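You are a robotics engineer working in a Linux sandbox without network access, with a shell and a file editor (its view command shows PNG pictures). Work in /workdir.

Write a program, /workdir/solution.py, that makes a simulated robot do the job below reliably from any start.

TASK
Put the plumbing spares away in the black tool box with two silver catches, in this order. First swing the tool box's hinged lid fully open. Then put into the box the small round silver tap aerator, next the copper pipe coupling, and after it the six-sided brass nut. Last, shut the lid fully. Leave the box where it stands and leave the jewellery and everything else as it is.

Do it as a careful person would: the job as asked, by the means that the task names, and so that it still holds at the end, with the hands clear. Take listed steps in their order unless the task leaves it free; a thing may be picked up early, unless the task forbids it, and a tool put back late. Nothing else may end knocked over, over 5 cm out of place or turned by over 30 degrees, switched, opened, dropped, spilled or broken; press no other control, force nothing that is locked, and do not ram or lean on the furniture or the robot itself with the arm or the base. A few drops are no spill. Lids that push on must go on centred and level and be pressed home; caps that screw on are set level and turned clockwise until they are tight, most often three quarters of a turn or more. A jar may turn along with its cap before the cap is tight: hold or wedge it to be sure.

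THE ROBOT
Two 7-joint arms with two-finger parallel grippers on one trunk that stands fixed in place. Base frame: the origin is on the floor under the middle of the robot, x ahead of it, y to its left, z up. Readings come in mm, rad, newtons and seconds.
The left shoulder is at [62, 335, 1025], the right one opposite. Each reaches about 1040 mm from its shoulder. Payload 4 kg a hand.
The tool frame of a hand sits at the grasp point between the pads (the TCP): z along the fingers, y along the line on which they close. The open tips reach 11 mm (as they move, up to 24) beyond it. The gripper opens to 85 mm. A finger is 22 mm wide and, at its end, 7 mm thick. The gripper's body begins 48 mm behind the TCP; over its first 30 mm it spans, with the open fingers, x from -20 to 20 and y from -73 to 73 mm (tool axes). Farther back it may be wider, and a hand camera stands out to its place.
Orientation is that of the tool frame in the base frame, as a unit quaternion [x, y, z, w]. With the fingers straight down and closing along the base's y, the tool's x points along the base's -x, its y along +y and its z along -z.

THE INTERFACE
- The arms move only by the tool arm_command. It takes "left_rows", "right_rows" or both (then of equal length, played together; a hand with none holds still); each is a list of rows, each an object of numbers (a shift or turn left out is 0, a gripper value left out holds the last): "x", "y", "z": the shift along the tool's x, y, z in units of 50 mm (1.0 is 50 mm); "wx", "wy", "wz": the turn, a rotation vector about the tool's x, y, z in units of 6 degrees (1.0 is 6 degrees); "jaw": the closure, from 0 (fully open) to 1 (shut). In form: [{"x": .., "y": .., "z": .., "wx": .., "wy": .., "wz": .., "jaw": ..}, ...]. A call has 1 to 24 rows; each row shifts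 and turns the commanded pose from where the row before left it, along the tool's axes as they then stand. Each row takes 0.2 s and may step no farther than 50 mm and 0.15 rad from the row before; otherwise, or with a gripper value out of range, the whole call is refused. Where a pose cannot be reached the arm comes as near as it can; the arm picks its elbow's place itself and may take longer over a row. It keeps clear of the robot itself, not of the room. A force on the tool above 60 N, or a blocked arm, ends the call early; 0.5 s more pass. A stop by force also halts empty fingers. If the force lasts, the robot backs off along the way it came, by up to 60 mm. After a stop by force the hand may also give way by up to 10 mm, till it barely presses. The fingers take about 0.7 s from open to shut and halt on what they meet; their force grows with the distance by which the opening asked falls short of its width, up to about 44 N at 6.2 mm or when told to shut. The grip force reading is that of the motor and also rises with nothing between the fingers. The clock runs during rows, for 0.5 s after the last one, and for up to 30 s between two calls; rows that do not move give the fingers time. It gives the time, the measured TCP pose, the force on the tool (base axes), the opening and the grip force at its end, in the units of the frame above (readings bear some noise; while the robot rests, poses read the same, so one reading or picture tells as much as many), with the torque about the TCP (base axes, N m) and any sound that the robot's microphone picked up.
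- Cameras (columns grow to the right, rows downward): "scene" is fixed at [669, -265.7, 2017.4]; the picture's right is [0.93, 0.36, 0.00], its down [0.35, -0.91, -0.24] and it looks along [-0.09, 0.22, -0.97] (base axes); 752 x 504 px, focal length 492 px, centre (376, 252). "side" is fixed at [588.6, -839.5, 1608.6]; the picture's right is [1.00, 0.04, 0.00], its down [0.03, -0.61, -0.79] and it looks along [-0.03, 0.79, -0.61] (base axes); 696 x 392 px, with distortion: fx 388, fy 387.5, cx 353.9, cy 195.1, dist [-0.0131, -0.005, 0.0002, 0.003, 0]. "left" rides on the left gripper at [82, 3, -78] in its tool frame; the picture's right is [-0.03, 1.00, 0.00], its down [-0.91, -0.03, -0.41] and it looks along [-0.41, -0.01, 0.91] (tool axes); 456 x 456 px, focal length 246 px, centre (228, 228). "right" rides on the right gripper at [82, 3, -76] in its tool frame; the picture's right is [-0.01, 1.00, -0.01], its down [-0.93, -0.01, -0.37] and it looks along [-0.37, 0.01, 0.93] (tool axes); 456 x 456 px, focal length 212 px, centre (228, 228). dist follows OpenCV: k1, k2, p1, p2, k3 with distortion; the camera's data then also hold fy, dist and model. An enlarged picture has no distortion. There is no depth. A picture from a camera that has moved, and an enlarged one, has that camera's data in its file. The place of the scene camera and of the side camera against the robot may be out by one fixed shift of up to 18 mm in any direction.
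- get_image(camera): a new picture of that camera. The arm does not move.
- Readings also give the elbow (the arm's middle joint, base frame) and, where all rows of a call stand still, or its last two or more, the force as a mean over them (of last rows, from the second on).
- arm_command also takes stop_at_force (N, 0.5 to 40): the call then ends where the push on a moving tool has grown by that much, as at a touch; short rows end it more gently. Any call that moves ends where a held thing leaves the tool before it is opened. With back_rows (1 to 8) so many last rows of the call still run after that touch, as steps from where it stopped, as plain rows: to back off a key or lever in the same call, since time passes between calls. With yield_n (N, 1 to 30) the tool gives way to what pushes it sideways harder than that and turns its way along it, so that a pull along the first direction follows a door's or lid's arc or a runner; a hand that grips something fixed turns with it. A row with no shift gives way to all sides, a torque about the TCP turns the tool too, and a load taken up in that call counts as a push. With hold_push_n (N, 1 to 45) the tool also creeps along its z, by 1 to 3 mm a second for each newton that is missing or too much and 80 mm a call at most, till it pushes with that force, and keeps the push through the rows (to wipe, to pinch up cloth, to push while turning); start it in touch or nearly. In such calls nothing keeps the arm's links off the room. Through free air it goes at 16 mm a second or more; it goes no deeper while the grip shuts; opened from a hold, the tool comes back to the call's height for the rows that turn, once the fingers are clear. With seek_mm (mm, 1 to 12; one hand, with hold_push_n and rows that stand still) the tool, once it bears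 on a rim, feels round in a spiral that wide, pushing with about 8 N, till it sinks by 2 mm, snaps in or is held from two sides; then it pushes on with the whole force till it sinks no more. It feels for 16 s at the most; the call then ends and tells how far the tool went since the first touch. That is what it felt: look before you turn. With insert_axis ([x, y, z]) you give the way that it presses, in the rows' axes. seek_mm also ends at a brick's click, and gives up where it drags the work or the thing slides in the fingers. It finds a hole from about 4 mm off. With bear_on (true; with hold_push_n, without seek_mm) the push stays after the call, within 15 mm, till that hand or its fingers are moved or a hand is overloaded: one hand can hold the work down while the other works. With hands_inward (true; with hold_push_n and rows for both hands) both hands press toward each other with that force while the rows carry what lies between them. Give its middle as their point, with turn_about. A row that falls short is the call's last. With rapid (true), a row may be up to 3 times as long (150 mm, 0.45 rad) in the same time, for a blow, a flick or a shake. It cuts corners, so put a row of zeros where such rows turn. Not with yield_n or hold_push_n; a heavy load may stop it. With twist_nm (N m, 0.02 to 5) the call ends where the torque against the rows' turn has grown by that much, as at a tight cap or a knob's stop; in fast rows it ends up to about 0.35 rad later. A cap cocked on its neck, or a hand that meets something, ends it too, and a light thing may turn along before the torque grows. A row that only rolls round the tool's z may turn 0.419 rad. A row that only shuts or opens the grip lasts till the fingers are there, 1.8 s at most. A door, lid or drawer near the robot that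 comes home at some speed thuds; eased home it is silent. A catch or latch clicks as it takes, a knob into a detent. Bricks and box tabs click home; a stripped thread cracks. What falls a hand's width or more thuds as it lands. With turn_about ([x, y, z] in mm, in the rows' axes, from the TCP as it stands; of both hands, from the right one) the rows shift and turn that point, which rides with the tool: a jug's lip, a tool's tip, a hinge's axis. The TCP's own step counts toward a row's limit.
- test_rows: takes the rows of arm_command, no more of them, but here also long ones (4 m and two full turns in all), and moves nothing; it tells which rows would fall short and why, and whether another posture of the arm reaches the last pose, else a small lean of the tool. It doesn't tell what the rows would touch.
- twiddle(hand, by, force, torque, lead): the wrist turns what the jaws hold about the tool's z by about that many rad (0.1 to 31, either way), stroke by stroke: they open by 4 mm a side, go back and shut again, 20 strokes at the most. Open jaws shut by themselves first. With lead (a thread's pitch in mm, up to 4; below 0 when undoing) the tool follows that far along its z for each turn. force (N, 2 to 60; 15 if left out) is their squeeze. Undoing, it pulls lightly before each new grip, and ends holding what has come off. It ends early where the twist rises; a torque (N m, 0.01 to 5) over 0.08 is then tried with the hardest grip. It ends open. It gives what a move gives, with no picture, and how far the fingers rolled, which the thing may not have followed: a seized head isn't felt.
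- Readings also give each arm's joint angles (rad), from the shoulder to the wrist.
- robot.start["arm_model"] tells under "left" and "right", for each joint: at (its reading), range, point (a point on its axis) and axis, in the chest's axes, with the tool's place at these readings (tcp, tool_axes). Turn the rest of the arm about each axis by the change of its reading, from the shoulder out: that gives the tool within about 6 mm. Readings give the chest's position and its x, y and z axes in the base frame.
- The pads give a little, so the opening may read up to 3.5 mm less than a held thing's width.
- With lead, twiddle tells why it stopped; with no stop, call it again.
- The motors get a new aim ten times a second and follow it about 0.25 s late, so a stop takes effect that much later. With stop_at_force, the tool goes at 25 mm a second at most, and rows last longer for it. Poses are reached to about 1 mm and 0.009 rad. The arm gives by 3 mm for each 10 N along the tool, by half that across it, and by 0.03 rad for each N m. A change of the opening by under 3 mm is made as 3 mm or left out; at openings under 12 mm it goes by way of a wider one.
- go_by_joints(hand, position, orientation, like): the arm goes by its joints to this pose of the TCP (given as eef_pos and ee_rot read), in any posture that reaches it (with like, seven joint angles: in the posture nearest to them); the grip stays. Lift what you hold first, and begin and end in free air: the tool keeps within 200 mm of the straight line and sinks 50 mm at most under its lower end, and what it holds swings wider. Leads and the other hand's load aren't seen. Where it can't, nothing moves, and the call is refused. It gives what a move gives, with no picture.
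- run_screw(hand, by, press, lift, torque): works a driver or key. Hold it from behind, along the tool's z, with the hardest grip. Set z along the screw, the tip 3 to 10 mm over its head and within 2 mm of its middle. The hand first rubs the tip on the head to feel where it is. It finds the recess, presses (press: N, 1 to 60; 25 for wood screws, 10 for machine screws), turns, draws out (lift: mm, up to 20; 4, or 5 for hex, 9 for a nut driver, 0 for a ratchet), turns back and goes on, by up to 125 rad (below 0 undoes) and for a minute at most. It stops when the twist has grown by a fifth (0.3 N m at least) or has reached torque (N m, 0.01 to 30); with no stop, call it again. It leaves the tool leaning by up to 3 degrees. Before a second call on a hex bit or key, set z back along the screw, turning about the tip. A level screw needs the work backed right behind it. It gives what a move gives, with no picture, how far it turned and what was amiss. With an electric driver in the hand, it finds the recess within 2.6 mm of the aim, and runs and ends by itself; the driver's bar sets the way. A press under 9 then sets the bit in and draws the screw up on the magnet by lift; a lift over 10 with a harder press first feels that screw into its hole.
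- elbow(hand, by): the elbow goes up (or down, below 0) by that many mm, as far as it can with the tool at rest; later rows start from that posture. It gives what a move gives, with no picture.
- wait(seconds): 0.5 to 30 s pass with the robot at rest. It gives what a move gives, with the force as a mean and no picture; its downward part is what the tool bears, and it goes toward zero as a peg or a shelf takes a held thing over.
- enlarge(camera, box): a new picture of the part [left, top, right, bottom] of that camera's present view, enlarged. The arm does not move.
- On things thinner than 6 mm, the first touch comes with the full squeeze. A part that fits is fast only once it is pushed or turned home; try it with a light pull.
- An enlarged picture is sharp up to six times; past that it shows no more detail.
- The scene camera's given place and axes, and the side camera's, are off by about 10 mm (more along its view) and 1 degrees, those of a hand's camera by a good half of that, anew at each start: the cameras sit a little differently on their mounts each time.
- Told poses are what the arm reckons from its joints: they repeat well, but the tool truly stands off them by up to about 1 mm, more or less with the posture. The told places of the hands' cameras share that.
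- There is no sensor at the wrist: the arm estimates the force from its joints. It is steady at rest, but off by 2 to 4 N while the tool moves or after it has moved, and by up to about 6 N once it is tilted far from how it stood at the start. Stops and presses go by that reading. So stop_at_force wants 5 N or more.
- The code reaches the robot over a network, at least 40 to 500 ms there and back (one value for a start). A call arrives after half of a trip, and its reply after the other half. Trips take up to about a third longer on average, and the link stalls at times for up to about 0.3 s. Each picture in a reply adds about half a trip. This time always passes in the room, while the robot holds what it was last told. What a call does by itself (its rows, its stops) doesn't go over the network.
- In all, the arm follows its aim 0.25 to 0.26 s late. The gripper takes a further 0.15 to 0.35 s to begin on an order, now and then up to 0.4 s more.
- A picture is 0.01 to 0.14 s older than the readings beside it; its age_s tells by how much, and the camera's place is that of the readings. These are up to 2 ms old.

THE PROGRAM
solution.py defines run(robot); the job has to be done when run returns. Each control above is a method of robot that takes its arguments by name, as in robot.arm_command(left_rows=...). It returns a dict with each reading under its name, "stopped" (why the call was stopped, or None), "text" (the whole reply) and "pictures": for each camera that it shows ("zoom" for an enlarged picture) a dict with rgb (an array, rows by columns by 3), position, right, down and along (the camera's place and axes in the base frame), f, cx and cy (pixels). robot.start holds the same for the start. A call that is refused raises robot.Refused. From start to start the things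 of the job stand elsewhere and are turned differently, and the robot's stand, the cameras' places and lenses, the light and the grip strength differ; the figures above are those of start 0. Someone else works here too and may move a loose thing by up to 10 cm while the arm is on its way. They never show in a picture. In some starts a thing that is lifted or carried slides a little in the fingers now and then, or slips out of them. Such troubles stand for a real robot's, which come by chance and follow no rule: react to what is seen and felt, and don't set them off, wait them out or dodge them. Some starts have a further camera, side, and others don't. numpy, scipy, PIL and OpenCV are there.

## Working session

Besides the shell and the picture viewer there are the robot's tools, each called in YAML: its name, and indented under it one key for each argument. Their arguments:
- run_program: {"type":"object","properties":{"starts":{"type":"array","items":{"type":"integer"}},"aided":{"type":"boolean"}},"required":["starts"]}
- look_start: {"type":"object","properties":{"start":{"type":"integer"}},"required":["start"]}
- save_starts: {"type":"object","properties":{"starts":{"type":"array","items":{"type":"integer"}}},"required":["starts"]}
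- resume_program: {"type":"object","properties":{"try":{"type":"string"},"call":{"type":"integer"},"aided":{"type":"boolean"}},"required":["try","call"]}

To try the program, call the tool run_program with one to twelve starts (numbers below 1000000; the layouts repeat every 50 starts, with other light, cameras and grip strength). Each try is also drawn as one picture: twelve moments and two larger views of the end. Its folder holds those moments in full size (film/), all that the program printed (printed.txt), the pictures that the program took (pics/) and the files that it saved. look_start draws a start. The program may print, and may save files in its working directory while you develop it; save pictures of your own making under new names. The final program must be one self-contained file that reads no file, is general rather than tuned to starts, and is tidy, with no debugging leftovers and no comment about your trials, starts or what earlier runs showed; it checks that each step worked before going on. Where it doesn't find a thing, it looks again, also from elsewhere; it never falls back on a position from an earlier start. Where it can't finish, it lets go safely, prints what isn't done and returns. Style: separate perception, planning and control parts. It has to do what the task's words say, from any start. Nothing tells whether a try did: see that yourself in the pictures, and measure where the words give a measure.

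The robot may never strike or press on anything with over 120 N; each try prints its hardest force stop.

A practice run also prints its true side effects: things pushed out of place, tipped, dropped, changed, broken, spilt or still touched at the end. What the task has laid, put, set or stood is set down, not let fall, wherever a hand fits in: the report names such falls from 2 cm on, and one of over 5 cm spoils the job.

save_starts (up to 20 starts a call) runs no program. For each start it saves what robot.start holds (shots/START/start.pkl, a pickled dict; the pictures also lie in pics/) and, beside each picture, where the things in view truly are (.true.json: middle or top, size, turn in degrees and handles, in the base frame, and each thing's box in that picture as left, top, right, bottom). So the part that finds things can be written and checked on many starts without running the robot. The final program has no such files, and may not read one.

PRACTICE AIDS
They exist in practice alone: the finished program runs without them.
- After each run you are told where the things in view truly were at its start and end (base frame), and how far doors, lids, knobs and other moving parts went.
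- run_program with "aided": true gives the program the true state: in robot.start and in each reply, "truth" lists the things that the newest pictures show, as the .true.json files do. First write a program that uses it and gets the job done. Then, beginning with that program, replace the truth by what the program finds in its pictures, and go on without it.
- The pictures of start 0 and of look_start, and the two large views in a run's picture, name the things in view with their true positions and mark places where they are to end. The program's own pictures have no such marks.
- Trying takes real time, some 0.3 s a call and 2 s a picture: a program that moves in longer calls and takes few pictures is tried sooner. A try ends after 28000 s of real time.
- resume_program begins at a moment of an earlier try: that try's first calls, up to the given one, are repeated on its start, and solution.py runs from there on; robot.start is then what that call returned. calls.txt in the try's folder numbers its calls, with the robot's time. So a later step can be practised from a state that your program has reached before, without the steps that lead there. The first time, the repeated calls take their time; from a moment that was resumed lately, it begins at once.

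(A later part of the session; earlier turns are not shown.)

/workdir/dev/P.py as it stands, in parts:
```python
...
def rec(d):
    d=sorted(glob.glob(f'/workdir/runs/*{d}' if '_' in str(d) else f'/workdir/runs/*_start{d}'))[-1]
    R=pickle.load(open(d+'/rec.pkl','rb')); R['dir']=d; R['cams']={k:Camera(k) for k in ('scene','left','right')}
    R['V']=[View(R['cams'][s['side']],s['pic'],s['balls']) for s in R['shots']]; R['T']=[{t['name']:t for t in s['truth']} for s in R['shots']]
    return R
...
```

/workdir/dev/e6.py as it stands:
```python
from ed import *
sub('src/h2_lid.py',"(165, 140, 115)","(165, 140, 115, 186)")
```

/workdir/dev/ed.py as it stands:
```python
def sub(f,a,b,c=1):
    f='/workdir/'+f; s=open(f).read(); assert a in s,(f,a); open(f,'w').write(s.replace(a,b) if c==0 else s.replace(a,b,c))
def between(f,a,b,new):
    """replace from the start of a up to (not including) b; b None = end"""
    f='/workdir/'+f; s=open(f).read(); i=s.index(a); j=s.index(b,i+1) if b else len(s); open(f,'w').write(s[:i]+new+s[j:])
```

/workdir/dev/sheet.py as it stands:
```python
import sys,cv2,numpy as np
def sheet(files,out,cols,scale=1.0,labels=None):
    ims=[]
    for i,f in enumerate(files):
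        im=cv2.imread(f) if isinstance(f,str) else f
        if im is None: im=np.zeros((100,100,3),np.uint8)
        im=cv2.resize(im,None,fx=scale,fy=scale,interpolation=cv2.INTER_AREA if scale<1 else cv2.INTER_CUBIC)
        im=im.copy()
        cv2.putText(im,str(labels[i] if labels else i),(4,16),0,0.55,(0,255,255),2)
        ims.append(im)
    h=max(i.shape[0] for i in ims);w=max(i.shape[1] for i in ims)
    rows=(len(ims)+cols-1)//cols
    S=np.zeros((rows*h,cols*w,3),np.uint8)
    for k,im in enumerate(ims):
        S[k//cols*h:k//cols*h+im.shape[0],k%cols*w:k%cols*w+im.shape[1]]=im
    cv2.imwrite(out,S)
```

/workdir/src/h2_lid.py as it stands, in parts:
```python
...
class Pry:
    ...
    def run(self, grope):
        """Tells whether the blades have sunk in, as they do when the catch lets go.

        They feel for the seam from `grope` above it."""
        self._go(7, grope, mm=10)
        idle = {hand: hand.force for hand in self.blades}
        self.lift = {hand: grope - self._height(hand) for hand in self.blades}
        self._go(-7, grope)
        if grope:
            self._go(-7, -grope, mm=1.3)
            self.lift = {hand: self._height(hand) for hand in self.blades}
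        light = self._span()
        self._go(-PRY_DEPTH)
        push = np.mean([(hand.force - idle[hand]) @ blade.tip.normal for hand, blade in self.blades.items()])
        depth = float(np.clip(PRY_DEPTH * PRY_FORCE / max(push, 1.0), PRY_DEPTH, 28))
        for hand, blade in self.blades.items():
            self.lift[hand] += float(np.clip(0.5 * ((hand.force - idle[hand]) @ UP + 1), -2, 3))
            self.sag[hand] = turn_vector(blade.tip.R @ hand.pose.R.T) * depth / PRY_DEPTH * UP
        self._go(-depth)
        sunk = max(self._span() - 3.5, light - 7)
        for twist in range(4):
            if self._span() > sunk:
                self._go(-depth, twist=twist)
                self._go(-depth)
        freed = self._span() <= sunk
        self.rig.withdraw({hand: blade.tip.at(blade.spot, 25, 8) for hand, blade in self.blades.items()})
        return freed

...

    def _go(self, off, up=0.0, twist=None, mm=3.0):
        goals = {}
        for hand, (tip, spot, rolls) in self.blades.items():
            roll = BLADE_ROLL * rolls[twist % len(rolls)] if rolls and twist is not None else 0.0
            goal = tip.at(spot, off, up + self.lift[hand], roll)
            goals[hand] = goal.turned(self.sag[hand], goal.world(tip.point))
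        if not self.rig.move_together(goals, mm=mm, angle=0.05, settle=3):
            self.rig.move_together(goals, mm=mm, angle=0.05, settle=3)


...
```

run_program:
  starts: [329,529,376,358,362,377,381,385,386,388,383,384]
  aided: true

```text
start 329: the program ran to its end; ended at 502 s after 205 calls; force stops 1, the hardest at 60 N; side effects: none; picture: runs/050_start329/film.png
truly, at the start (base frame, mm): tool box lid middle [710.0, 134.0, 983.0], turned to -0.0 degrees (shut 0.0, open 105.0); scaled tap aerator middle [726.0, -181.0, 827.0], turned 77.0 degrees; copper coupling middle [596.0, -296.0, 826.0], turned -144.0 degrees; brass union nut middle [888.0, -35.0, 823.0], turned -85.0 degrees
truly, at the end (base frame, mm): tool box lid middle [717.0, 135.0, 984.0], turned to -0.0 degrees (shut 0.0, open 105.0); scaled tap aerator middle [715.0, 45.0, 831.0], turned 92.0 degrees; copper coupling middle [718.0, 136.0, 830.0], turned -115.0 degrees; brass union nut middle [749.0, 196.0, 827.0], turned -68.0 degrees
truly, parts that move: tool box lid turns from 0 (shut) to 105 (open) degrees: -0 at the start, -0 to 105 on the way, -0 at the end; wax warmer dial turns from 0 (shut) to 100 (open) degrees: 0 at the start, 0 to 0 on the way, 0 at the end; weekly pill box Monday lid turns from 0 (shut) to 110 (open) degrees: 13.8 at the start, 13.8 to 20.8 on the way, 13.8 at the end; weekly pill box Monday lid turns from 0 (shut) to 110 (open) degrees: 20.8 at the start, 20.8 to 20.8 on the way, 20.8 at the end; weekly pill box Saturday lid turns from 0 (shut) to 110 (open) degrees: 16.5 at the start, 16.5 to 16.5 on the way, 16.5 at the end; weekly pill box Friday lid turns from 0 (shut) to 110 (open) degrees: -0 at the start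, -0 to -0 on the way, -0 at the end; weekly pill box Thursday lid turns from 0 (shut) to 110 (open) degrees: -0 at the start, -0 to -0 on the way, -0 at the end; weekly pill box Wednesday lid turns from 0 (shut) to 110 (open) degrees: -0 at the start, -0 to -0 on the way, -0 at the end
RAKE right [891. -35. 818.] [ 0.4   0.65 -0.64] [-46. -79. -25.]
SEARCH brass nut [ 844.25 -113.15]
STOP open 173 ['stopped in row 9 (left hand): the held thing left the tool; ']
STOP open 188 ['stopped in row 9 (left hand): the held thing left the tool; ']
STOP open 195 ['stopped in row 4 (right hand): the held thing left the tool;']
pry False (-0.0, array([-5.9, -2.4,  0. ]))
STOP open 237 ['stopped in row 15 (right hand): the force on the tool passed']
The spares are in the tool box and its lid is shut.

start 529: the program ran to its end; ended at 423 s after 170 calls; force stops 0; side effects: none; picture: runs/050_start529/film.png
truly, at the start (base frame, mm): tool box lid middle [710.0, 135.0, 983.0], turned to -0.0 degrees (shut 0.0, open 105.0); scaled tap aerator middle [726.0, -181.0, 827.0], turned 77.0 degrees; copper coupling middle [596.0, -296.0, 826.0], turned -144.0 degrees; brass union nut middle [888.0, -35.0, 823.0], turned -85.0 degrees
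truly, at the end (base frame, mm): tool box lid middle [718.0, 135.0, 984.0], turned to -0.0 degrees (shut 0.0, open 105.0); scaled tap aerator middle [715.0, 46.0, 831.0], turned 98.0 degrees; copper coupling middle [747.0, 133.0, 830.0], turned -147.0 degrees; brass union nut middle [720.0, 195.0, 827.0], turned -69.0 degrees
truly, parts that move: tool box lid turns from 0 (shut) to 105 (open) degrees: -0 at the start, -0 to 105 on the way, -0 at the end; wax warmer dial turns from 0 (shut) to 100 (open) degrees: 0 at the start, 0 to 0 on the way, 0 at the end; ultrasonic cleaner start button slides from 0 (shut) to 2 (open) mm: -0 at the start, -0 to -0 on the way, -0 at the end; weekly pill box Monday lid turns from 0 (shut) to 110 (open) degrees: 13.8 at the start, 13.8 to 20.8 on the way, 20.8 at the end; weekly pill box Monday lid turns from 0 (shut) to 110 (open) degrees: 20.8 at the start, 20.8 to 20.8 on the way, 20.8 at the end; weekly pill box Saturday lid turns from 0 (shut) to 110 (open) degrees: 16.5 at the start, 16.5 to 16.5 on the way, 16.5 at the end; weekly pill box Friday lid turns from 0 (shut) to 110 (open) degrees: -0 at the start, -0 to -0 on the way, -0 at the end; weekly pill box Thursday lid turns from 0 (shut) to 110 (open) degrees: -0 at the start, -0 to -0 on the way, -0 at the end
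RAKE right [889. -35. 817.] [ 0.4   0.65 -0.64] [-46. -78. -23.]
SEARCH brass nut [ 842.74 -112.45]
The spares are in the tool box and its lid is shut.

start 376: the program ran to its end; ended at 520 s after 200 calls; force stops 0; side effects: none; picture: runs/050_start376/film.png
truly, at the start (base frame, mm): tool box lid middle [603.0, 154.0, 985.0], turned to -0.0 degrees (shut 0.0, open 105.0); scaled tap aerator middle [475.0, -314.0, 829.0], turned 135.0 degrees; copper coupling middle [617.0, -173.0, 828.0], turned -8.0 degrees; brass union nut middle [829.0, 49.0, 825.0], turned 147.0 degrees
truly, at the end (base frame, mm): tool box lid middle [609.0, 153.0, 986.0], turned to -0.0 degrees (shut 0.0, open 105.0); scaled tap aerator middle [661.0, 79.0, 833.0], turned -98.0 degrees; copper coupling middle [614.0, 124.0, 832.0], turned 9.0 degrees; brass union nut middle [598.0, 184.0, 829.0], turned 168.0 degrees
truly, parts that move: tool box lid turns from 0 (shut) to 105 (open) degrees: -0 at the start, -0 to 105 on the way, -0 at the end; weekly pill box Friday lid turns from 0 (shut) to 110 (open) degrees: 15.6 at the start, -0 to 15.6 on the way, -0 at the end; weekly pill box Thursday lid turns from 0 (shut) to 110 (open) degrees: -0 at the start, -0 to -0 on the way, -0 at the end; weekly pill box Wednesday lid turns from 0 (shut) to 110 (open) degrees: -0 at the start, -0 to -0 on the way, -0 at the end; weekly pill box Saturday lid turns from 0 (shut) to 110 (open) degrees: -0 at the start, -0 to -0 on the way, -0 at the end; weekly pill box Monday lid turns from 0 (shut) to 110 (open) degrees: 18.3 at the start, 14.2 to 18.3 on the way, 14.2 at the end; weekly pill box Tuesday lid turns from 0 (shut) to 110 (open) degrees: -0 at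 the start, -0 to -0 on the way, -0 at the end; weekly pill box Sunday lid turns from 0 (shut) to 110 (open) degrees: -0 at the start, -0 to -0 on the way, -0 at the end
ASIDE brass nut
carry brass nut left 18 48  28 48 11
no travel tap aerator left [ 474. -279.  916.]
no travel tap aerator left [ 474. -279.  916.]
ASIDE tap aerator
take False 47.2
SEARCH brass nut [818.07 262.13]
The spares are in the tool box and its lid is shut.

start 358: the program ran to its end; ended at 361 s after 151 calls; force stops 0; side effects: none; picture: runs/050_start358/film.png
truly, at the start (base frame, mm): tool box lid middle [742.0, 97.0, 985.0], turned to -0.0 degrees (shut 0.0, open 105.0); scaled tap aerator middle [748.0, -298.0, 828.0], turned -120.0 degrees; copper coupling middle [817.0, -139.0, 827.0], turned -39.0 degrees; brass union nut middle [588.0, -216.0, 824.0], turned 101.0 degrees
truly, at the end (base frame, mm): tool box lid middle [747.0, 97.0, 985.0], turned to -0.0 degrees (shut 0.0, open 105.0); scaled tap aerator middle [737.0, 7.0, 832.0], turned -92.0 degrees; copper coupling middle [746.0, 98.0, 831.0], turned -27.0 degrees; brass union nut middle [781.0, 155.0, 828.0], turned 155.0 degrees
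truly, parts that move: tool box lid turns from 0 (shut) to 105 (open) degrees: -0 at the start, -0 to 105 on the way, -0 at the end; wax warmer dial turns from 0 (shut) to 100 (open) degrees: 0 at the start, 0 to 0 on the way, 0 at the end; ultrasonic cleaner start button slides from 0 (shut) to 2 (open) mm: -0 at the start, -0 to -0 on the way, -0 at the end; weekly pill box Wednesday lid turns from 0 (shut) to 110 (open) degrees: 13.1 at the start, 13.1 to 13.1 on the way, 13.1 at the end; weekly pill box Thursday lid turns from 0 (shut) to 110 (open) degrees: -0 at the start, -0 to -0 on the way, -0 at the end; weekly pill box Tuesday lid turns from 0 (shut) to 110 (open) degrees: -0 at the start, -0 to -0 on the way, -0 at the end; weekly pill box Saturday lid turns from 0 (shut) to 110 (open) degrees: 18 at the start, 18 to 18 on the way, 18 at the end; weekly pill box Friday lid turns from 0 (shut) to 110 (open) degrees: -0 at the start, -0 to -0 on the way, -0 at the end
carry copper coupling right 28 48  49 69 11
The spares are in the tool box and its lid is shut.

start 362: the program ran to its end; ended at 359 s after 145 calls; force stops 0; side effects: none; picture: runs/050_start362/film.png
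truly, at the start (base frame, mm): tool box lid middle [655.0, 146.0, 970.0], turned to -0.0 degrees (shut 0.0, open 105.0); scaled tap aerator middle [502.0, -413.0, 813.0], turned 22.0 degrees; copper coupling middle [828.0, -72.0, 812.0], turned 152.0 degrees; brass union nut middle [547.0, -343.0, 809.0], turned -169.0 degrees
truly, at the end (base frame, mm): tool box lid middle [656.0, 150.0, 970.0], turned to -0.0 degrees (shut 0.0, open 105.0); scaled tap aerator middle [651.0, 120.0, 817.0], turned 74.0 degrees; copper coupling middle [661.0, 175.0, 816.0], turned 174.0 degrees; brass union nut middle [606.0, 36.0, 813.0], turned -112.0 degrees
truly, parts that move: tool box lid turns from 0 (shut) to 105 (open) degrees: -0 at the start, -0 to 105 on the way, -0 at the end; wax warmer dial turns from 0 (shut) to 100 (open) degrees: 0 at the start, 0 to 0 on the way, 0 at the end; ultrasonic cleaner start button slides from 0 (shut) to 2 (open) mm: -0 at the start, -0 to -0 on the way, -0 at the end; weekly pill box Monday lid turns from 0 (shut) to 110 (open) degrees: -0 at the start, -0 to -0 on the way, -0 at the end; weekly pill box Friday lid turns from 0 (shut) to 110 (open) degrees: -0 at the start, -0 to 19.6 on the way, 19.6 at the end; weekly pill box Saturday lid turns from 0 (shut) to 110 (open) degrees: -0 at the start, -0 to -0 on the way, -0 at the end; weekly pill box Monday lid turns from 0 (shut) to 110 (open) degrees: -0 at the start, -0 to -0 on the way, -0 at the end; weekly pill box Tuesday lid turns from 0 (shut) to 110 (open) degrees: 15.4 at the start, 15.4 to 15.4 on the way, 15.4 at the end
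box err [ 0.6 -0.3 -0.8] -0.4 lid 105/105.0 moved 19
carry copper coupling right 21 60  41 61 11
box err [ 0.4 -0.3  0.2] -0.2 lid 105/105.0 moved 19
The spares are in the tool box and its lid is shut.

start 377: the program ran to its end; ended at 427 s after 188 calls; force stops 0; side effects: none; picture: runs/050_start377/film.png
truly, at the start (base frame, mm): tool box lid middle [692.0, 247.0, 976.0], turned to -0.0 degrees (shut 0.0, open 105.0); scaled tap aerator middle [541.0, 8.0, 819.0], turned 170.0 degrees; copper coupling middle [774.0, -239.0, 818.0], turned -104.0 degrees; brass union nut middle [725.0, 9.0, 815.0], turned -87.0 degrees
truly, at the end (base frame, mm): tool box lid middle [695.0, 248.0, 976.0], turned to -0.0 degrees (shut 0.0, open 105.0); scaled tap aerator middle [692.0, 249.0, 823.0], turned -152.0 degrees; copper coupling middle [606.0, 229.0, 822.0], turned -45.0 degrees; brass union nut middle [621.0, 289.0, 819.0], turned -16.0 degrees
truly, parts that move: tool box lid turns from 0 (shut) to 105 (open) degrees: -0 at the start, -0 to 105 on the way, -0 at the end; wax warmer dial turns from 0 (shut) to 100 (open) degrees: 0 at the start, 0 to 0 on the way, 0 at the end; heated roller set switch slides from 0 (shut) to 12 (open) mm: -0 at the start, -0 to -0 on the way, -0 at the end; weekly pill box Monday lid turns from 0 (shut) to 110 (open) degrees: -0 at the start, -0 to -0 on the way, -0 at the end; weekly pill box Tuesday lid turns from 0 (shut) to 110 (open) degrees: -0 at the start, -0 to -0 on the way, -0 at the end; weekly pill box Wednesday lid turns from 0 (shut) to 110 (open) degrees: -0 at the start, -0 to 16.6 on the way, 16.6 at the end; weekly pill box Thursday lid turns from 0 (shut) to 110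 (open) degrees: -0 at the start, -0 to -0 on the way, -0 at the end; UV steriliser door turns from 0 (shut) to 105 (open) degrees: 0 at the start, 0 to 0 on the way, 0 at the end
no travel open left [ 649.  243. 1064.]
take False 44.4
SEARCH tap aerator [541.47   7.43]
carry copper coupling right 17 12  43 63 11
STOP brass nut 280 ['stopped in row 5 (right hand): the held thing left the tool;']
SEARCH brass nut [708.3   8.6]
The spares are in the tool box and its lid is shut.

start 381: the program ran to its end; ended at 427 s after 163 calls; force stops 0; side effects: none; picture: runs/050_start381/film.png
truly, at the start (base frame, mm): tool box lid middle [623.0, 170.0, 982.0], turned to -0.0 degrees (shut 0.0, open 105.0); scaled tap aerator middle [537.0, -378.0, 825.0], turned 99.0 degrees; copper coupling middle [543.0, -46.0, 824.0], turned 126.0 degrees; brass union nut middle [830.0, -184.0, 821.0], turned -29.0 degrees
truly, at the end (base frame, mm): tool box lid middle [622.0, 172.0, 982.0], turned to -0.0 degrees (shut 0.0, open 105.0); scaled tap aerator middle [500.0, 168.0, 829.0], turned 156.0 degrees; copper coupling middle [619.0, 173.0, 828.0], turned -138.0 degrees; brass union nut middle [709.0, 177.0, 825.0], turned -16.0 degrees
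truly, parts that move: tool box lid turns from 0 (shut) to 105 (open) degrees: -0 at the start, -0 to 105 on the way, -0 at the end; weekly pill box Friday lid turns from 0 (shut) to 110 (open) degrees: 19.9 at the start, 14.9 to 19.9 on the way, 14.9 at the end; weekly pill box Thursday lid turns from 0 (shut) to 110 (open) degrees: -0 at the start, -0 to 15.8 on the way, 15.8 at the end; wax warmer dial turns from 0 (shut) to 100 (open) degrees: 0 at the start, 0 to 0 on the way, 0 at the end; ultrasonic cleaner lid turns from 0 (shut) to 100 (open) degrees: -0 at the start, -0 to -0 on the way, -0 at the end; ultrasonic cleaner start button slides from 0 (shut) to 2 (open) mm: -0 at the start, -0 to -0 on the way, -0 at the end; UV steriliser door turns from 0 (shut) to 105 (open) degrees: 0 at the start, 0 to 0 on the way, 0 at the end; weekly pill box Monday lid turns from 0 (shut) to 110 (open) degrees: -0 at the start, -0 to -0 on the way, -0 at the end
STOP brass nut 286 ['stopped in row 6 (right hand): the held thing left the tool;']
SEARCH brass nut [ 754.5 -177.9]
The spares are in the tool box and its lid is shut.

start 385: the program ran to its end; ended at 342 s after 146 calls; force stops 0; side effects: none; picture: runs/050_start385/film.png
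truly, at the start (base frame, mm): tool box lid middle [672.0, 239.0, 987.0], turned to -0.0 degrees (shut 0.0, open 105.0); scaled tap aerator middle [795.0, -296.0, 830.0], turned 179.0 degrees; copper coupling middle [821.0, -54.0, 829.0], turned 113.0 degrees; brass union nut middle [797.0, 71.0, 826.0], turned 106.0 degrees
truly, at the end (base frame, mm): tool box lid middle [672.0, 239.0, 987.0], turned to -0.0 degrees (shut 0.0, open 105.0); scaled tap aerator middle [609.0, 246.0, 834.0], turned -148.0 degrees; copper coupling middle [672.0, 270.0, 833.0], turned 133.0 degrees; brass union nut middle [731.0, 259.0, 830.0], turned 102.0 degrees
truly, parts that move: tool box lid turns from 0 (shut) to 105 (open) degrees: -0 at the start, -0 to 105 on the way, -0 at the end; wax warmer dial turns from 0 (shut) to 100 (open) degrees: 0 at the start, 0 to 0 on the way, 0 at the end; heated roller set switch slides from 0 (shut) to 12 (open) mm: -0 at the start, -0 to -0 on the way, -0 at the end; weekly pill box Monday lid turns from 0 (shut) to 110 (open) degrees: 13.1 at the start, -0 to 13.1 on the way, -0 at the end; weekly pill box Tuesday lid turns from 0 (shut) to 110 (open) degrees: -0 at the start, -0 to -0 on the way, -0 at the end; weekly pill box Wednesday lid turns from 0 (shut) to 110 (open) degrees: -0 at the start, -0 to -0 on the way, -0 at the end; weekly pill box Thursday lid turns from 0 (shut) to 110 (open) degrees: -0 at the start, -0 to -0 on the way, -0 at the end; UV steriliser door turns from 0 (shut) to 105 (open) degrees: 0 at the start, 0 to 0 on the way, 0 at the end
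STOP open 106 ['stopped in row 4 (right hand): the held thing left the tool;']
STOP open 111 ['stopped in row 7 (right hand): the held thing left the tool;']
carry tap aerator right 16 12  25 45 11
The spares are in the tool box and its lid is shut.

start 386: the program ran to its end; ended at 397 s after 148 calls; force stops 0; side effects: none; picture: runs/050_start386/film.png
truly, at the start (base frame, mm): tool box lid middle [647.0, 305.0, 968.0], turned to -0.0 degrees (shut 0.0, open 105.0); scaled tap aerator middle [785.0, -232.0, 811.0], turned -86.0 degrees; copper coupling middle [804.0, 72.0, 811.0], turned -78.0 degrees; brass union nut middle [831.0, -198.0, 808.0], turned 61.0 degrees
truly, at the end (base frame, mm): tool box lid middle [646.0, 308.0, 968.0], turned to -0.0 degrees (shut 0.0, open 105.0); scaled tap aerator middle [558.0, 289.0, 815.0], turned -21.0 degrees; copper coupling middle [645.0, 309.0, 815.0], turned -59.0 degrees; brass union nut middle [697.0, 351.0, 812.0], turned 167.0 degrees
truly, parts that move: tool box lid turns from 0 (shut) to 105 (open) degrees: -0 at the start, -0 to 105 on the way, -0 at the end; wax warmer dial turns from 0 (shut) to 100 (open) degrees: 0 at the start, 0 to 0 on the way, 0 at the end; ultrasonic cleaner lid turns from 0 (shut) to 100 (open) degrees: -0 at the start, -0 to -0 on the way, -0 at the end; heated roller set lid turns from 0 (shut) to 100 (open) degrees: -0 at the start, -0 to -0 on the way, -0 at the end; weekly pill box Monday lid turns from 0 (shut) to 110 (open) degrees: -0 at the start, -0 to 21.5 on the way, 21.5 at the end; weekly pill box Tuesday lid turns from 0 (shut) to 110 (open) degrees: -0 at the start, -0 to -0 on the way, -0 at the end; UV steriliser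 door turns from 0 (shut) to 105 (open) degrees: 0 at the start, 0 to 0 on the way, 0 at the end; weekly pill box Wednesday lid turns from 0 (shut) to 110 (open) degrees: -0 at the start, -0 to -0 on the way, -0 at the end
no travel open left [ 603.  300. 1057.]
no travel shut left [544. 546. 997.]
The spares are in the tool box and its lid is shut.

start 388: the program ran to its end; ended at 357 s after 145 calls; force stops 0; side effects: none; picture: runs/050_start388/film.png
truly, at the start (base frame, mm): tool box lid middle [620.0, -42.0, 976.0], turned to -0.0 degrees (shut 0.0, open 105.0); scaled tap aerator middle [673.0, -284.0, 819.0], turned -157.0 degrees; copper coupling middle [549.0, -212.0, 819.0], turned -8.0 degrees; brass union nut middle [706.0, -380.0, 816.0], turned 159.0 degrees
truly, at the end (base frame, mm): tool box lid middle [622.0, -46.0, 976.0], turned to -0.0 degrees (shut 0.0, open 105.0); scaled tap aerator middle [623.0, -45.0, 823.0], turned -128.0 degrees; copper coupling middle [533.0, -27.0, 823.0], turned 34.0 degrees; brass union nut middle [675.0, -87.0, 820.0], turned -114.0 degrees; weekly pill box Friday lid middle [513.0, -653.0, 838.0], turned to 20.2 degrees (shut 0.0, open 110.0); weekly pill box Thursday lid middle [519.0, -628.0, 837.0], turned to 17.9 degrees (shut 0.0, open 110.0); weekly pill box Saturday lid middle [504.0, -678.0, 831.0], turned to -0.0 degrees (shut 0.0, open 110.0); weekly pill box Sunday lid middle [497.0, -703.0, 831.0], turned to -0.0 degrees (shut 0.0, open 110.0)
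truly, parts that move: tool box lid turns from 0 (shut) to 105 (open) degrees: -0 at the start, -0 to 105 on the way, -0 at the end; weekly pill box Friday lid turns from 0 (shut) to 110 (open) degrees: 20.2 at the start, -0 to 20.2 on the way, 20.2 at the end; weekly pill box Thursday lid turns from 0 (shut) to 110 (open) degrees: 17.9 at the start, -0 to 17.9 on the way, 17.9 at the end; weekly pill box Saturday lid turns from 0 (shut) to 110 (open) degrees: -0 at the start, -0 to -0 on the way, -0 at the end; weekly pill box Sunday lid turns from 0 (shut) to 110 (open) degrees: -0 at the start, -0 to -0 on the way, -0 at the end; weekly pill box Wednesday lid turns from 0 (shut) to 110 (open) degrees: 15.9 at the start, 15.9 to 21.5 on the way, 21.5 at the end; wax warmer dial turns from 0 (shut) to 100 (open) degrees: 0 at the start, 0 to 0 on the way, 0 at the end; ultrasonic cleaner lid turns from 0 (shut) to 100 (open) degrees: -0 at the start, -0 to -0 on the way, -0 at the end
STOP open 115 ['stopped in row 5 (right hand): the held thing left the tool;']
The spares are in the tool box and its lid is shut.

start 383: the program ran to its end; ended at 406 s after 150 calls; force stops 0; side effects: none; picture: runs/050_start383/film.png
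truly, at the start (base frame, mm): tool box lid middle [578.0, 332.0, 976.0], turned to -0.0 degrees (shut 0.0, open 105.0); scaled tap aerator middle [766.0, -214.0, 819.0], turned -7.0 degrees; copper coupling middle [699.0, 23.0, 818.0], turned 163.0 degrees; brass union nut middle [825.0, 26.0, 815.0], turned 60.0 degrees; weekly pill box Tuesday lid middle [675.0, -375.0, 836.0], turned to 15.6 degrees (shut 0.0, open 110.0); weekly pill box Monday lid middle [676.0, -349.0, 831.0], turned to -0.0 degrees (shut 0.0, open 110.0); weekly pill box Wednesday lid middle [671.0, -400.0, 831.0], turned to -0.0 degrees (shut 0.0, open 110.0); weekly pill box Thursday lid middle [669.0, -426.0, 831.0], turned to -0.0 degrees (shut 0.0, open 110.0); weekly pill box Friday lid middle [668.0, -452.0, 838.0], turned to 21.2 degrees (shut 0.0, open 110.0); weekly pill box Saturday lid middle [706.0, -264.0, 837.0], turned to 18.4 degrees (shut 0.0, open 110.0); weekly pill box Friday lid middle [699.0, -239.0, 837.0], turned to 19.3 degrees (shut 0.0, open 110.0); weekly pill box middle [671.0, -427.0, 819.0], turned -95.0 degrees; weekly pill box Sunday lid middle [711.0, -290.0, 831.0], turned to -0.0 degrees (shut 0.0, open 110.0); weekly pill box Saturday lid middle [664.0, -478.0, 831.0], turned to -0.0 degrees (shut 0.0, open 110.0); weekly pill box Thursday lid middle [692.0, -214.0, 835.0], turned to 13.2 degrees (shut 0.0, open 110.0); weekly pill box Sunday lid middle [663.0, -504.0, 836.0], turned to 15.4 degrees (shut 0.0, open 110.0)
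truly, at the end (base frame, mm): tool box lid middle [587.0, 335.0, 976.0], turned to -0.0 degrees (shut 0.0, open 105.0); scaled tap aerator middle [586.0, 274.0, 823.0], turned 25.0 degrees; copper coupling middle [616.0, 337.0, 822.0], turned -131.0 degrees; brass union nut middle [588.0, 397.0, 819.0], turned 104.0 degrees
truly, parts that move: tool box lid turns from 0 (shut) to 105 (open) degrees: -0 at the start, -0 to 105 on the way, -0 at the end; weekly pill box Tuesday lid turns from 0 (shut) to 110 (open) degrees: 15.6 at the start, -0 to 15.6 on the way, 15.6 at the end; weekly pill box Monday lid turns from 0 (shut) to 110 (open) degrees: -0 at the start, -0 to -0 on the way, -0 at the end; weekly pill box Wednesday lid turns from 0 (shut) to 110 (open) degrees: -0 at the start, -0 to -0 on the way, -0 at the end; weekly pill box Thursday lid turns from 0 (shut) to 110 (open) degrees: -0 at the start, -0 to -0 on the way, -0 at the end; weekly pill box Friday lid turns from 0 (shut) to 110 (open) degrees: 21.2 at the start, 21.2 to 21.2 on the way, 21.2 at the end; weekly pill box Saturday lid turns from 0 (shut) to 110 (open) degrees: 18.4 at the start, 18.4 to 18.4 on the way, 18.4 at the end; weekly pill box Friday lid turns from 0 (shut) to 110 (open) degrees: 19.3 at the start, 19.3 to 19.3 on the way, 19.3 at the end
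box err [ 0.5 -1.4  1. ] -0.6 lid 105/105.0 moved 20
box err [ 0.7 -0.8  1. ] -0.2 lid 105/105.0 moved 20
The spares are in the tool box and its lid is shut.

start 384: the program ran to its end; ended at 350 s after 146 calls; force stops 0; side effects: none; picture: runs/050_start384/film.png
truly, at the start (base frame, mm): tool box lid middle [685.0, 311.0, 982.0], turned to -0.0 degrees (shut 0.0, open 105.0); scaled tap aerator middle [612.0, -262.0, 825.0], turned -111.0 degrees; copper coupling middle [602.0, 20.0, 825.0], turned 124.0 degrees; brass union nut middle [913.0, -12.0, 822.0], turned 78.0 degrees
truly, at the end (base frame, mm): tool box lid middle [687.0, 311.0, 982.0], turned to -0.0 degrees (shut 0.0, open 105.0); scaled tap aerator middle [720.0, 319.0, 829.0], turned -69.0 degrees; copper coupling middle [698.0, 253.0, 829.0], turned 144.0 degrees; brass union nut middle [668.0, 401.0, 826.0], turned 164.0 degrees
truly, parts that move: tool box lid turns from 0 (shut) to 105 (open) degrees: -0 at the start, -0 to 105 on the way, -0 at the end; wax warmer dial turns from 0 (shut) to 100 (open) degrees: 0 at the start, 0 to 0 on the way, 0 at the end; weekly pill box Monday lid turns from 0 (shut) to 110 (open) degrees: -0 at the start, -0 to -0 on the way, -0 at the end; weekly pill box Tuesday lid turns from 0 (shut) to 110 (open) degrees: 15.9 at the start, 15.9 to 16.4 on the way, 15.9 at the end; weekly pill box Wednesday lid turns from 0 (shut) to 110 (open) degrees: -0 at the start, -0 to -0 on the way, -0 at the end; weekly pill box Thursday lid turns from 0 (shut) to 110 (open) degrees: -0 at the start, -0 to -0 on the way, -0 at the end; weekly pill box Friday lid turns from 0 (shut) to 110 (open) degrees: -0 at the start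, -0 to 18.4 on the way, -0 at the end; weekly pill box Saturday lid turns from 0 (shut) to 110 (open) degrees: 18.8 at the start, 18.8 to 18.8 on the way, 18.8 at the end
STOP open 113 ['stopped in row 2 (right hand): the held thing left the tool;']
box err [ 1.3 -2.7 -0.4] -0.1 lid 105/105.0 moved 21
box err [ 1.6 -2.7 -0.4] -0.1 lid 105/105.0 moved 21
The spares are in the tool box and its lid is shut.
```

```bash
cd /workdir/runs; sed -n '/t16[0-9] /,/t25[0-9] /p' 050_start329/detail.txt | cut -c1-150 | grep -v '^  t1[6-9]\|^  t2[01]' | head -60; for d in 050_start376 050_start377; do grep -B7 -A7 '^take False' $d/detail.txt | cut -c1-150; done
```

```text
 go (-7, 0) {} span 399.2 [(-0.0, [-0.0, 13.0, 2.0]), (0.5, [-5.0, -13.0, -0.0])]
 go (-17.0,) {} span 399.0 [(0.0, [-1.0, 25.0, 3.0]), (0.6, [-7.0, -22.0, 5.0])]
 go (-20.428747696768067,) {} span 399.1 [(0.3, [-0.0, 28.0, 2.0]), (0.7, [-7.0, -27.0, 2.0])]
 go (-20.428747696768067,) {'twist': 0} span 399.6 [(2.4, [-3.0, 26.0, 4.0]), (1.3, [-7.0, -25.0, 4.0])]
 go (-20.428747696768067,) {} span 399.1 [(2.9, [-0.0, 27.0, 5.0]), (2.1, [-3.0, -24.0, 1.0])]
 go (-20.428747696768067,) {'twist': 1} span 398.7 [(1.0, [-4.0, 26.0, 4.0]), (1.3, [-4.0, -28.0, 1.0])]
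 go (-20.428747696768067,) {} span 398.2 [(0.2, [2.0, 27.0, 2.0]), (2.8, [-4.0, -26.0, 5.0])]
 go (-20.428747696768067,) {'twist': 2} span 398.9 [(2.2, [-5.0, 27.0, 5.0]), (2.4, [-4.0, -25.0, 2.0])]
 go (-20.428747696768067,) {} span 398.5 [(3.2, [0.0, 27.0, 5.0]), (3.0, [-4.0, -26.0, 2.0])]
 go (-20.428747696768067,) {'twist': 3} span 398.6 [(2.1, [-3.0, 27.0, 5.0]), (3.3, [-4.0, -26.0, 4.0])]
 go (-20.428747696768067,) {} span 397.9 [(0.1, [1.0, 28.0, 3.0]), (3.5, [-3.0, -26.0, 5.0])]
pry False (-0.0, array([-5.9, -2.4,  0. ]))
box err [-2.   0.4  0.6] 0.7 lid 0/-0.0 moved 6
  t220 l [ 592  266 1197] f[-4  0  1] w0.0 r [ 350 -641 1249] f[ 2 -1 -2] w0.0 left hand out of reach, approached as far as the arm can: row 1
  t223 l [659 390 978] f[-1  1  2] w0.0 r [ 350 -641 1249] f[ 0  1 -1] w0.0
  t228 l [659 390 978] f[-1  0  3] w0.0 r [ 645 -119  979] f[-1  0 -2] w0.0
  t230 l [659 390 978] f[-1  0  3] w16.0 r [ 645 -119  979] f[-1  0 -1] w16.0
  t232 l [658 367 956] f[-2  0  2] w16.0 r [646 -95 958] f[-2  0  0] w16.0
 go (7, 8) {'mm': 10} span 411.4 [(7.9, [-2.0, -0.0, 2.0]), (9.2, [-2.0, -0.0, -0.0])]
  t234 l [658 362 956] f[-2 13  2] w16.0 r [647 -87 957] f[-6 -9 -2] w16.0
 go (-7, 8) {} span 398.1 [(7.6, [-2.0, 13.0, 2.0]), (8.3, [-6.0, -9.0, -2.0])]
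  t237 l [659 362 948] f[-2  0  3] w16.0 r [648 -88 946] f[-1  0 -1] w16.0 stopped in row 15 (right hand): the force on the tool passed its limit at 6
  t240 l [659 362 948] f[-2 13 15] w16.3 r [648 -88 946] f[  0 -10   8] w16.3
 go (-7, -8) {'mm': 1.3} span 399.5 [(-0.2, [-2.0, 13.0, 15.0]), (-2.4, [0.0, -11.0, 8.0])]
  t243 l [658 362 949] f[-1 23  6] w16.3 r [648 -88 946] f[ -3 -20   2] w16.3
 go (-17.0,) {} span 399.3 [(0.2, [-1.0, 23.0, 6.0]), (-2.4, [-3.0, -20.0, 2.0])]
  t244 l [658 361 950] f[-2 27  2] w16.3 r [649 -88 947] f[ -7 -26   3] w16.7
 go (-21.41289675910653,) {} span 398.6 [(0.2, [-2.0, 27.0, 2.0]), (-2.2, [-7.0, -26.0, 3.0])]
  t247 l [655 359 955] f[-8 23 12] w16.7 r [644 -85 951] f[ -6 -23   6] w17.3
 go (-21.41289675910653,) {'twist': 0} span 393.7 [(6.4, [-8.0, 24.0, 13.0]), (2.8, [-7.0, -25.0, 8.0])]
  t250 l [660 353 957] f[ 0 18 11] w16.7 r [650 -82 955] f[ -2 -19  10] w11.6
  t371 l [785 274 916] f[ 0 -2  0] w48.0 r [ 348 -640 1247] f[0 0 0] w54.4
carry brass nut left 2 24  27 47 11
cand  nut [21] [('0.97', [-0.9, 0.1], '27x25')] 6.1
  t375 l [814 264 846] f[ 0 -1  0] w48.0 r [ 348 -640 1247] f[-1  0  0] w54.4
  t377 l [814 264 847] f[ 0 -2  0] w0.0 r [ 348 -640 1247] f[-1  0  0] w54.4
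  t379 l [814 264 847] f[ 0 -2  0] w47.2 r [ 348 -640 1247] f[0 0 0] w54.4
  t381 l [785 274 915] f[ 0 -1 -1] w47.2 r [ 348 -640 1247] f[-1  0  0] w54.4
take False 47.2
SEARCH brass nut [818.07 262.13]
  t382 l [ 702  276 1008] f[ 1 -1  0] w47.2 r [ 348 -640 1247] f[0 0 0] w54.4
  t384 l [ 702  276 1008] f[ 0 -1  0] w85.2 r [ 348 -640 1247] f[0 0 0] w54.4
  t387 l [ 699   98 1040] f[ 2 -2  1] w85.2 r [ 348 -640 1247] f[-1  0  0] w54.4
cand  nut [23, 24] [('2.87', [-0.1, -0.4], '26x26')] 6.1
  t391 l [ 699   98 1039] f[ 1 -2  1] w46.4 r [ 348 -640 1247] f[-1  0  0] w54.4
  t392 l [ 699   98 1040] f[ 1 -2 -2] w46.4 r [ 348 -640 1247] f[-2  0  0] w54.4 left hand out of reach, approached as far as the arm can: row 1
  t182 l [541   7 910] f[1 2 2] w45.3 r [ 352 -640 1250] f[-1  2  1] w16.1
carry tap aerator left 1 0  25 45 11
cand ator [13] [('0.76', [0.5, -0.6], '25x25')] 9.7
  t186 l [542   7 835] f[-2  0  3] w45.3 r [ 352 -640 1250] f[-1  2  1] w16.1
  t188 l [542   7 835] f[-2  0  3] w0.0 r [ 352 -640 1250] f[-1  2  1] w16.1
  t190 l [542   7 835] f[-2  0  3] w44.4 r [ 352 -640 1250] f[-1  1  1] w16.1
  t192 l [541   7 911] f[1 2 0] w44.4 r [ 352 -640 1250] f[-1  1  1] w16.1
take False 44.4
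SEARCH tap aerator [541.47   7.43]
  t194 l [446  75 998] f[ 2 -1  1] w44.4 r [ 352 -640 1250] f[-1  1  2] w16.1
  t195 l [446  75 998] f[ 2 -1  1] w84.9 r [ 352 -640 1250] f[-1  1  2] w16.1
  t196 l [446  75 998] f[ 2 -1  1] w84.9 r [ 352 -640 1250] f[0 1 2] w16.1 left hand out of reach, approached as far as the arm can: row 1
  t199 l [380  21 961] f[0 1 2] w84.9 r [ 352 -640 1250] f[0 0 0] w16.1
cand ator [15, 16] [('3.05', [-0.5, -0.5], '25x25'), ('0.24', [-86.5, 95.5], '25x25')] 9.7
  t203 l [380  21 961] f[0 1 2] w44.9 r [ 352 -640 1250] f[0 0 0] w16.1
```

```bash
cd /workdir/runs; grep -h -e 'go (-7, -' 04*/detail.txt 05*/detail.txt | cut -c1-140; grep -c 'pry False' 04[1-9]*/detail.txt 05*/detail.txt | grep -v ':0'; ls -d 04[1-9]*/detail.txt 05*/detail.txt | wc -l; grep 'passed its limit' 050_start329/calls.txt | cut -c1-400; cd ../dev; python3 - <<'E'
from P import *
for d,k,idx in (('050_start377','scaled tap aerator',(13,14,15,16)),('050_start376','brass union nut',(21,22,23,24)),('048_start326','brass union nut',(9,10,11,12,13))):
    R=rec(d); print(d,[R['T'][i][k]['centre'] for i in idx])
E
```

```text
 go (-7, -8) {'mm': 1.3} span 397.5 [(-0.7, [4.0, 10.0, 9.0]), (0.9, [-8.0, -17.0, 17.0])]
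 go (-7, -8) {'mm': 1.3} span 205.6 [(1.1, [-3.0, 12.0, 14.0]), (1.4, [-0.0, -8.0, 11.0])]
 go (-7, -8) {'mm': 1.3} span 399.5 [(-0.2, [-2.0, 13.0, 15.0]), (-2.4, [0.0, -11.0, 8.0])]
048_start300/detail.txt:1
050_start329/detail.txt:1
67
050_start377 [[541.0, 8.0, 819.0], [597.0, -54.0, 819.0], [597.0, -54.0, 819.0], [597.0, -54.0, 819.0]]
050_start376 [[819.0, 262.0, 825.0], [890.0, 304.0, 825.0], [890.0, 304.0, 825.0], [890.0, 304.0, 825.0]]
048_start326 [[829.0, 49.0, 825.0], [833.0, 123.0, 825.0], [833.0, 123.0, 825.0], [833.0, 123.0, 825.0], [833.0, 123.0, 825.0]]
```

```bash
cd /workdir/dev && python3 - <<'E'
from ed import *
sub('src/h2_lid.py','self._go(-7, -grope, mm=1.3)','self._go(-7, -grope, mm=1.3, stop_at_force=25)')
sub('src/h2_lid.py','def _go(self, off, up=0.0, twist=None, mm=3.0):','def _go(self, off, up=0.0, twist=None, mm=3.0, **guard):')
sub('src/h2_lid.py','mm=mm, angle=0.05, settle=3)','mm=mm, angle=0.05, settle=3, **guard)',0)
E
cd /workdir; cat src/*.py > solution.py; awk 'length>120' solution.py; python3 -c "import solution"; rm -rf __pycache__; grep -n 'truth\|pickle\|open(' solution.py; cp solution.py solution_v2.py; rm -rf src_v2; cp -r src src_v2; wc -l solution.py
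```

```text
1951:    def open(self):
2236 solution.py
```

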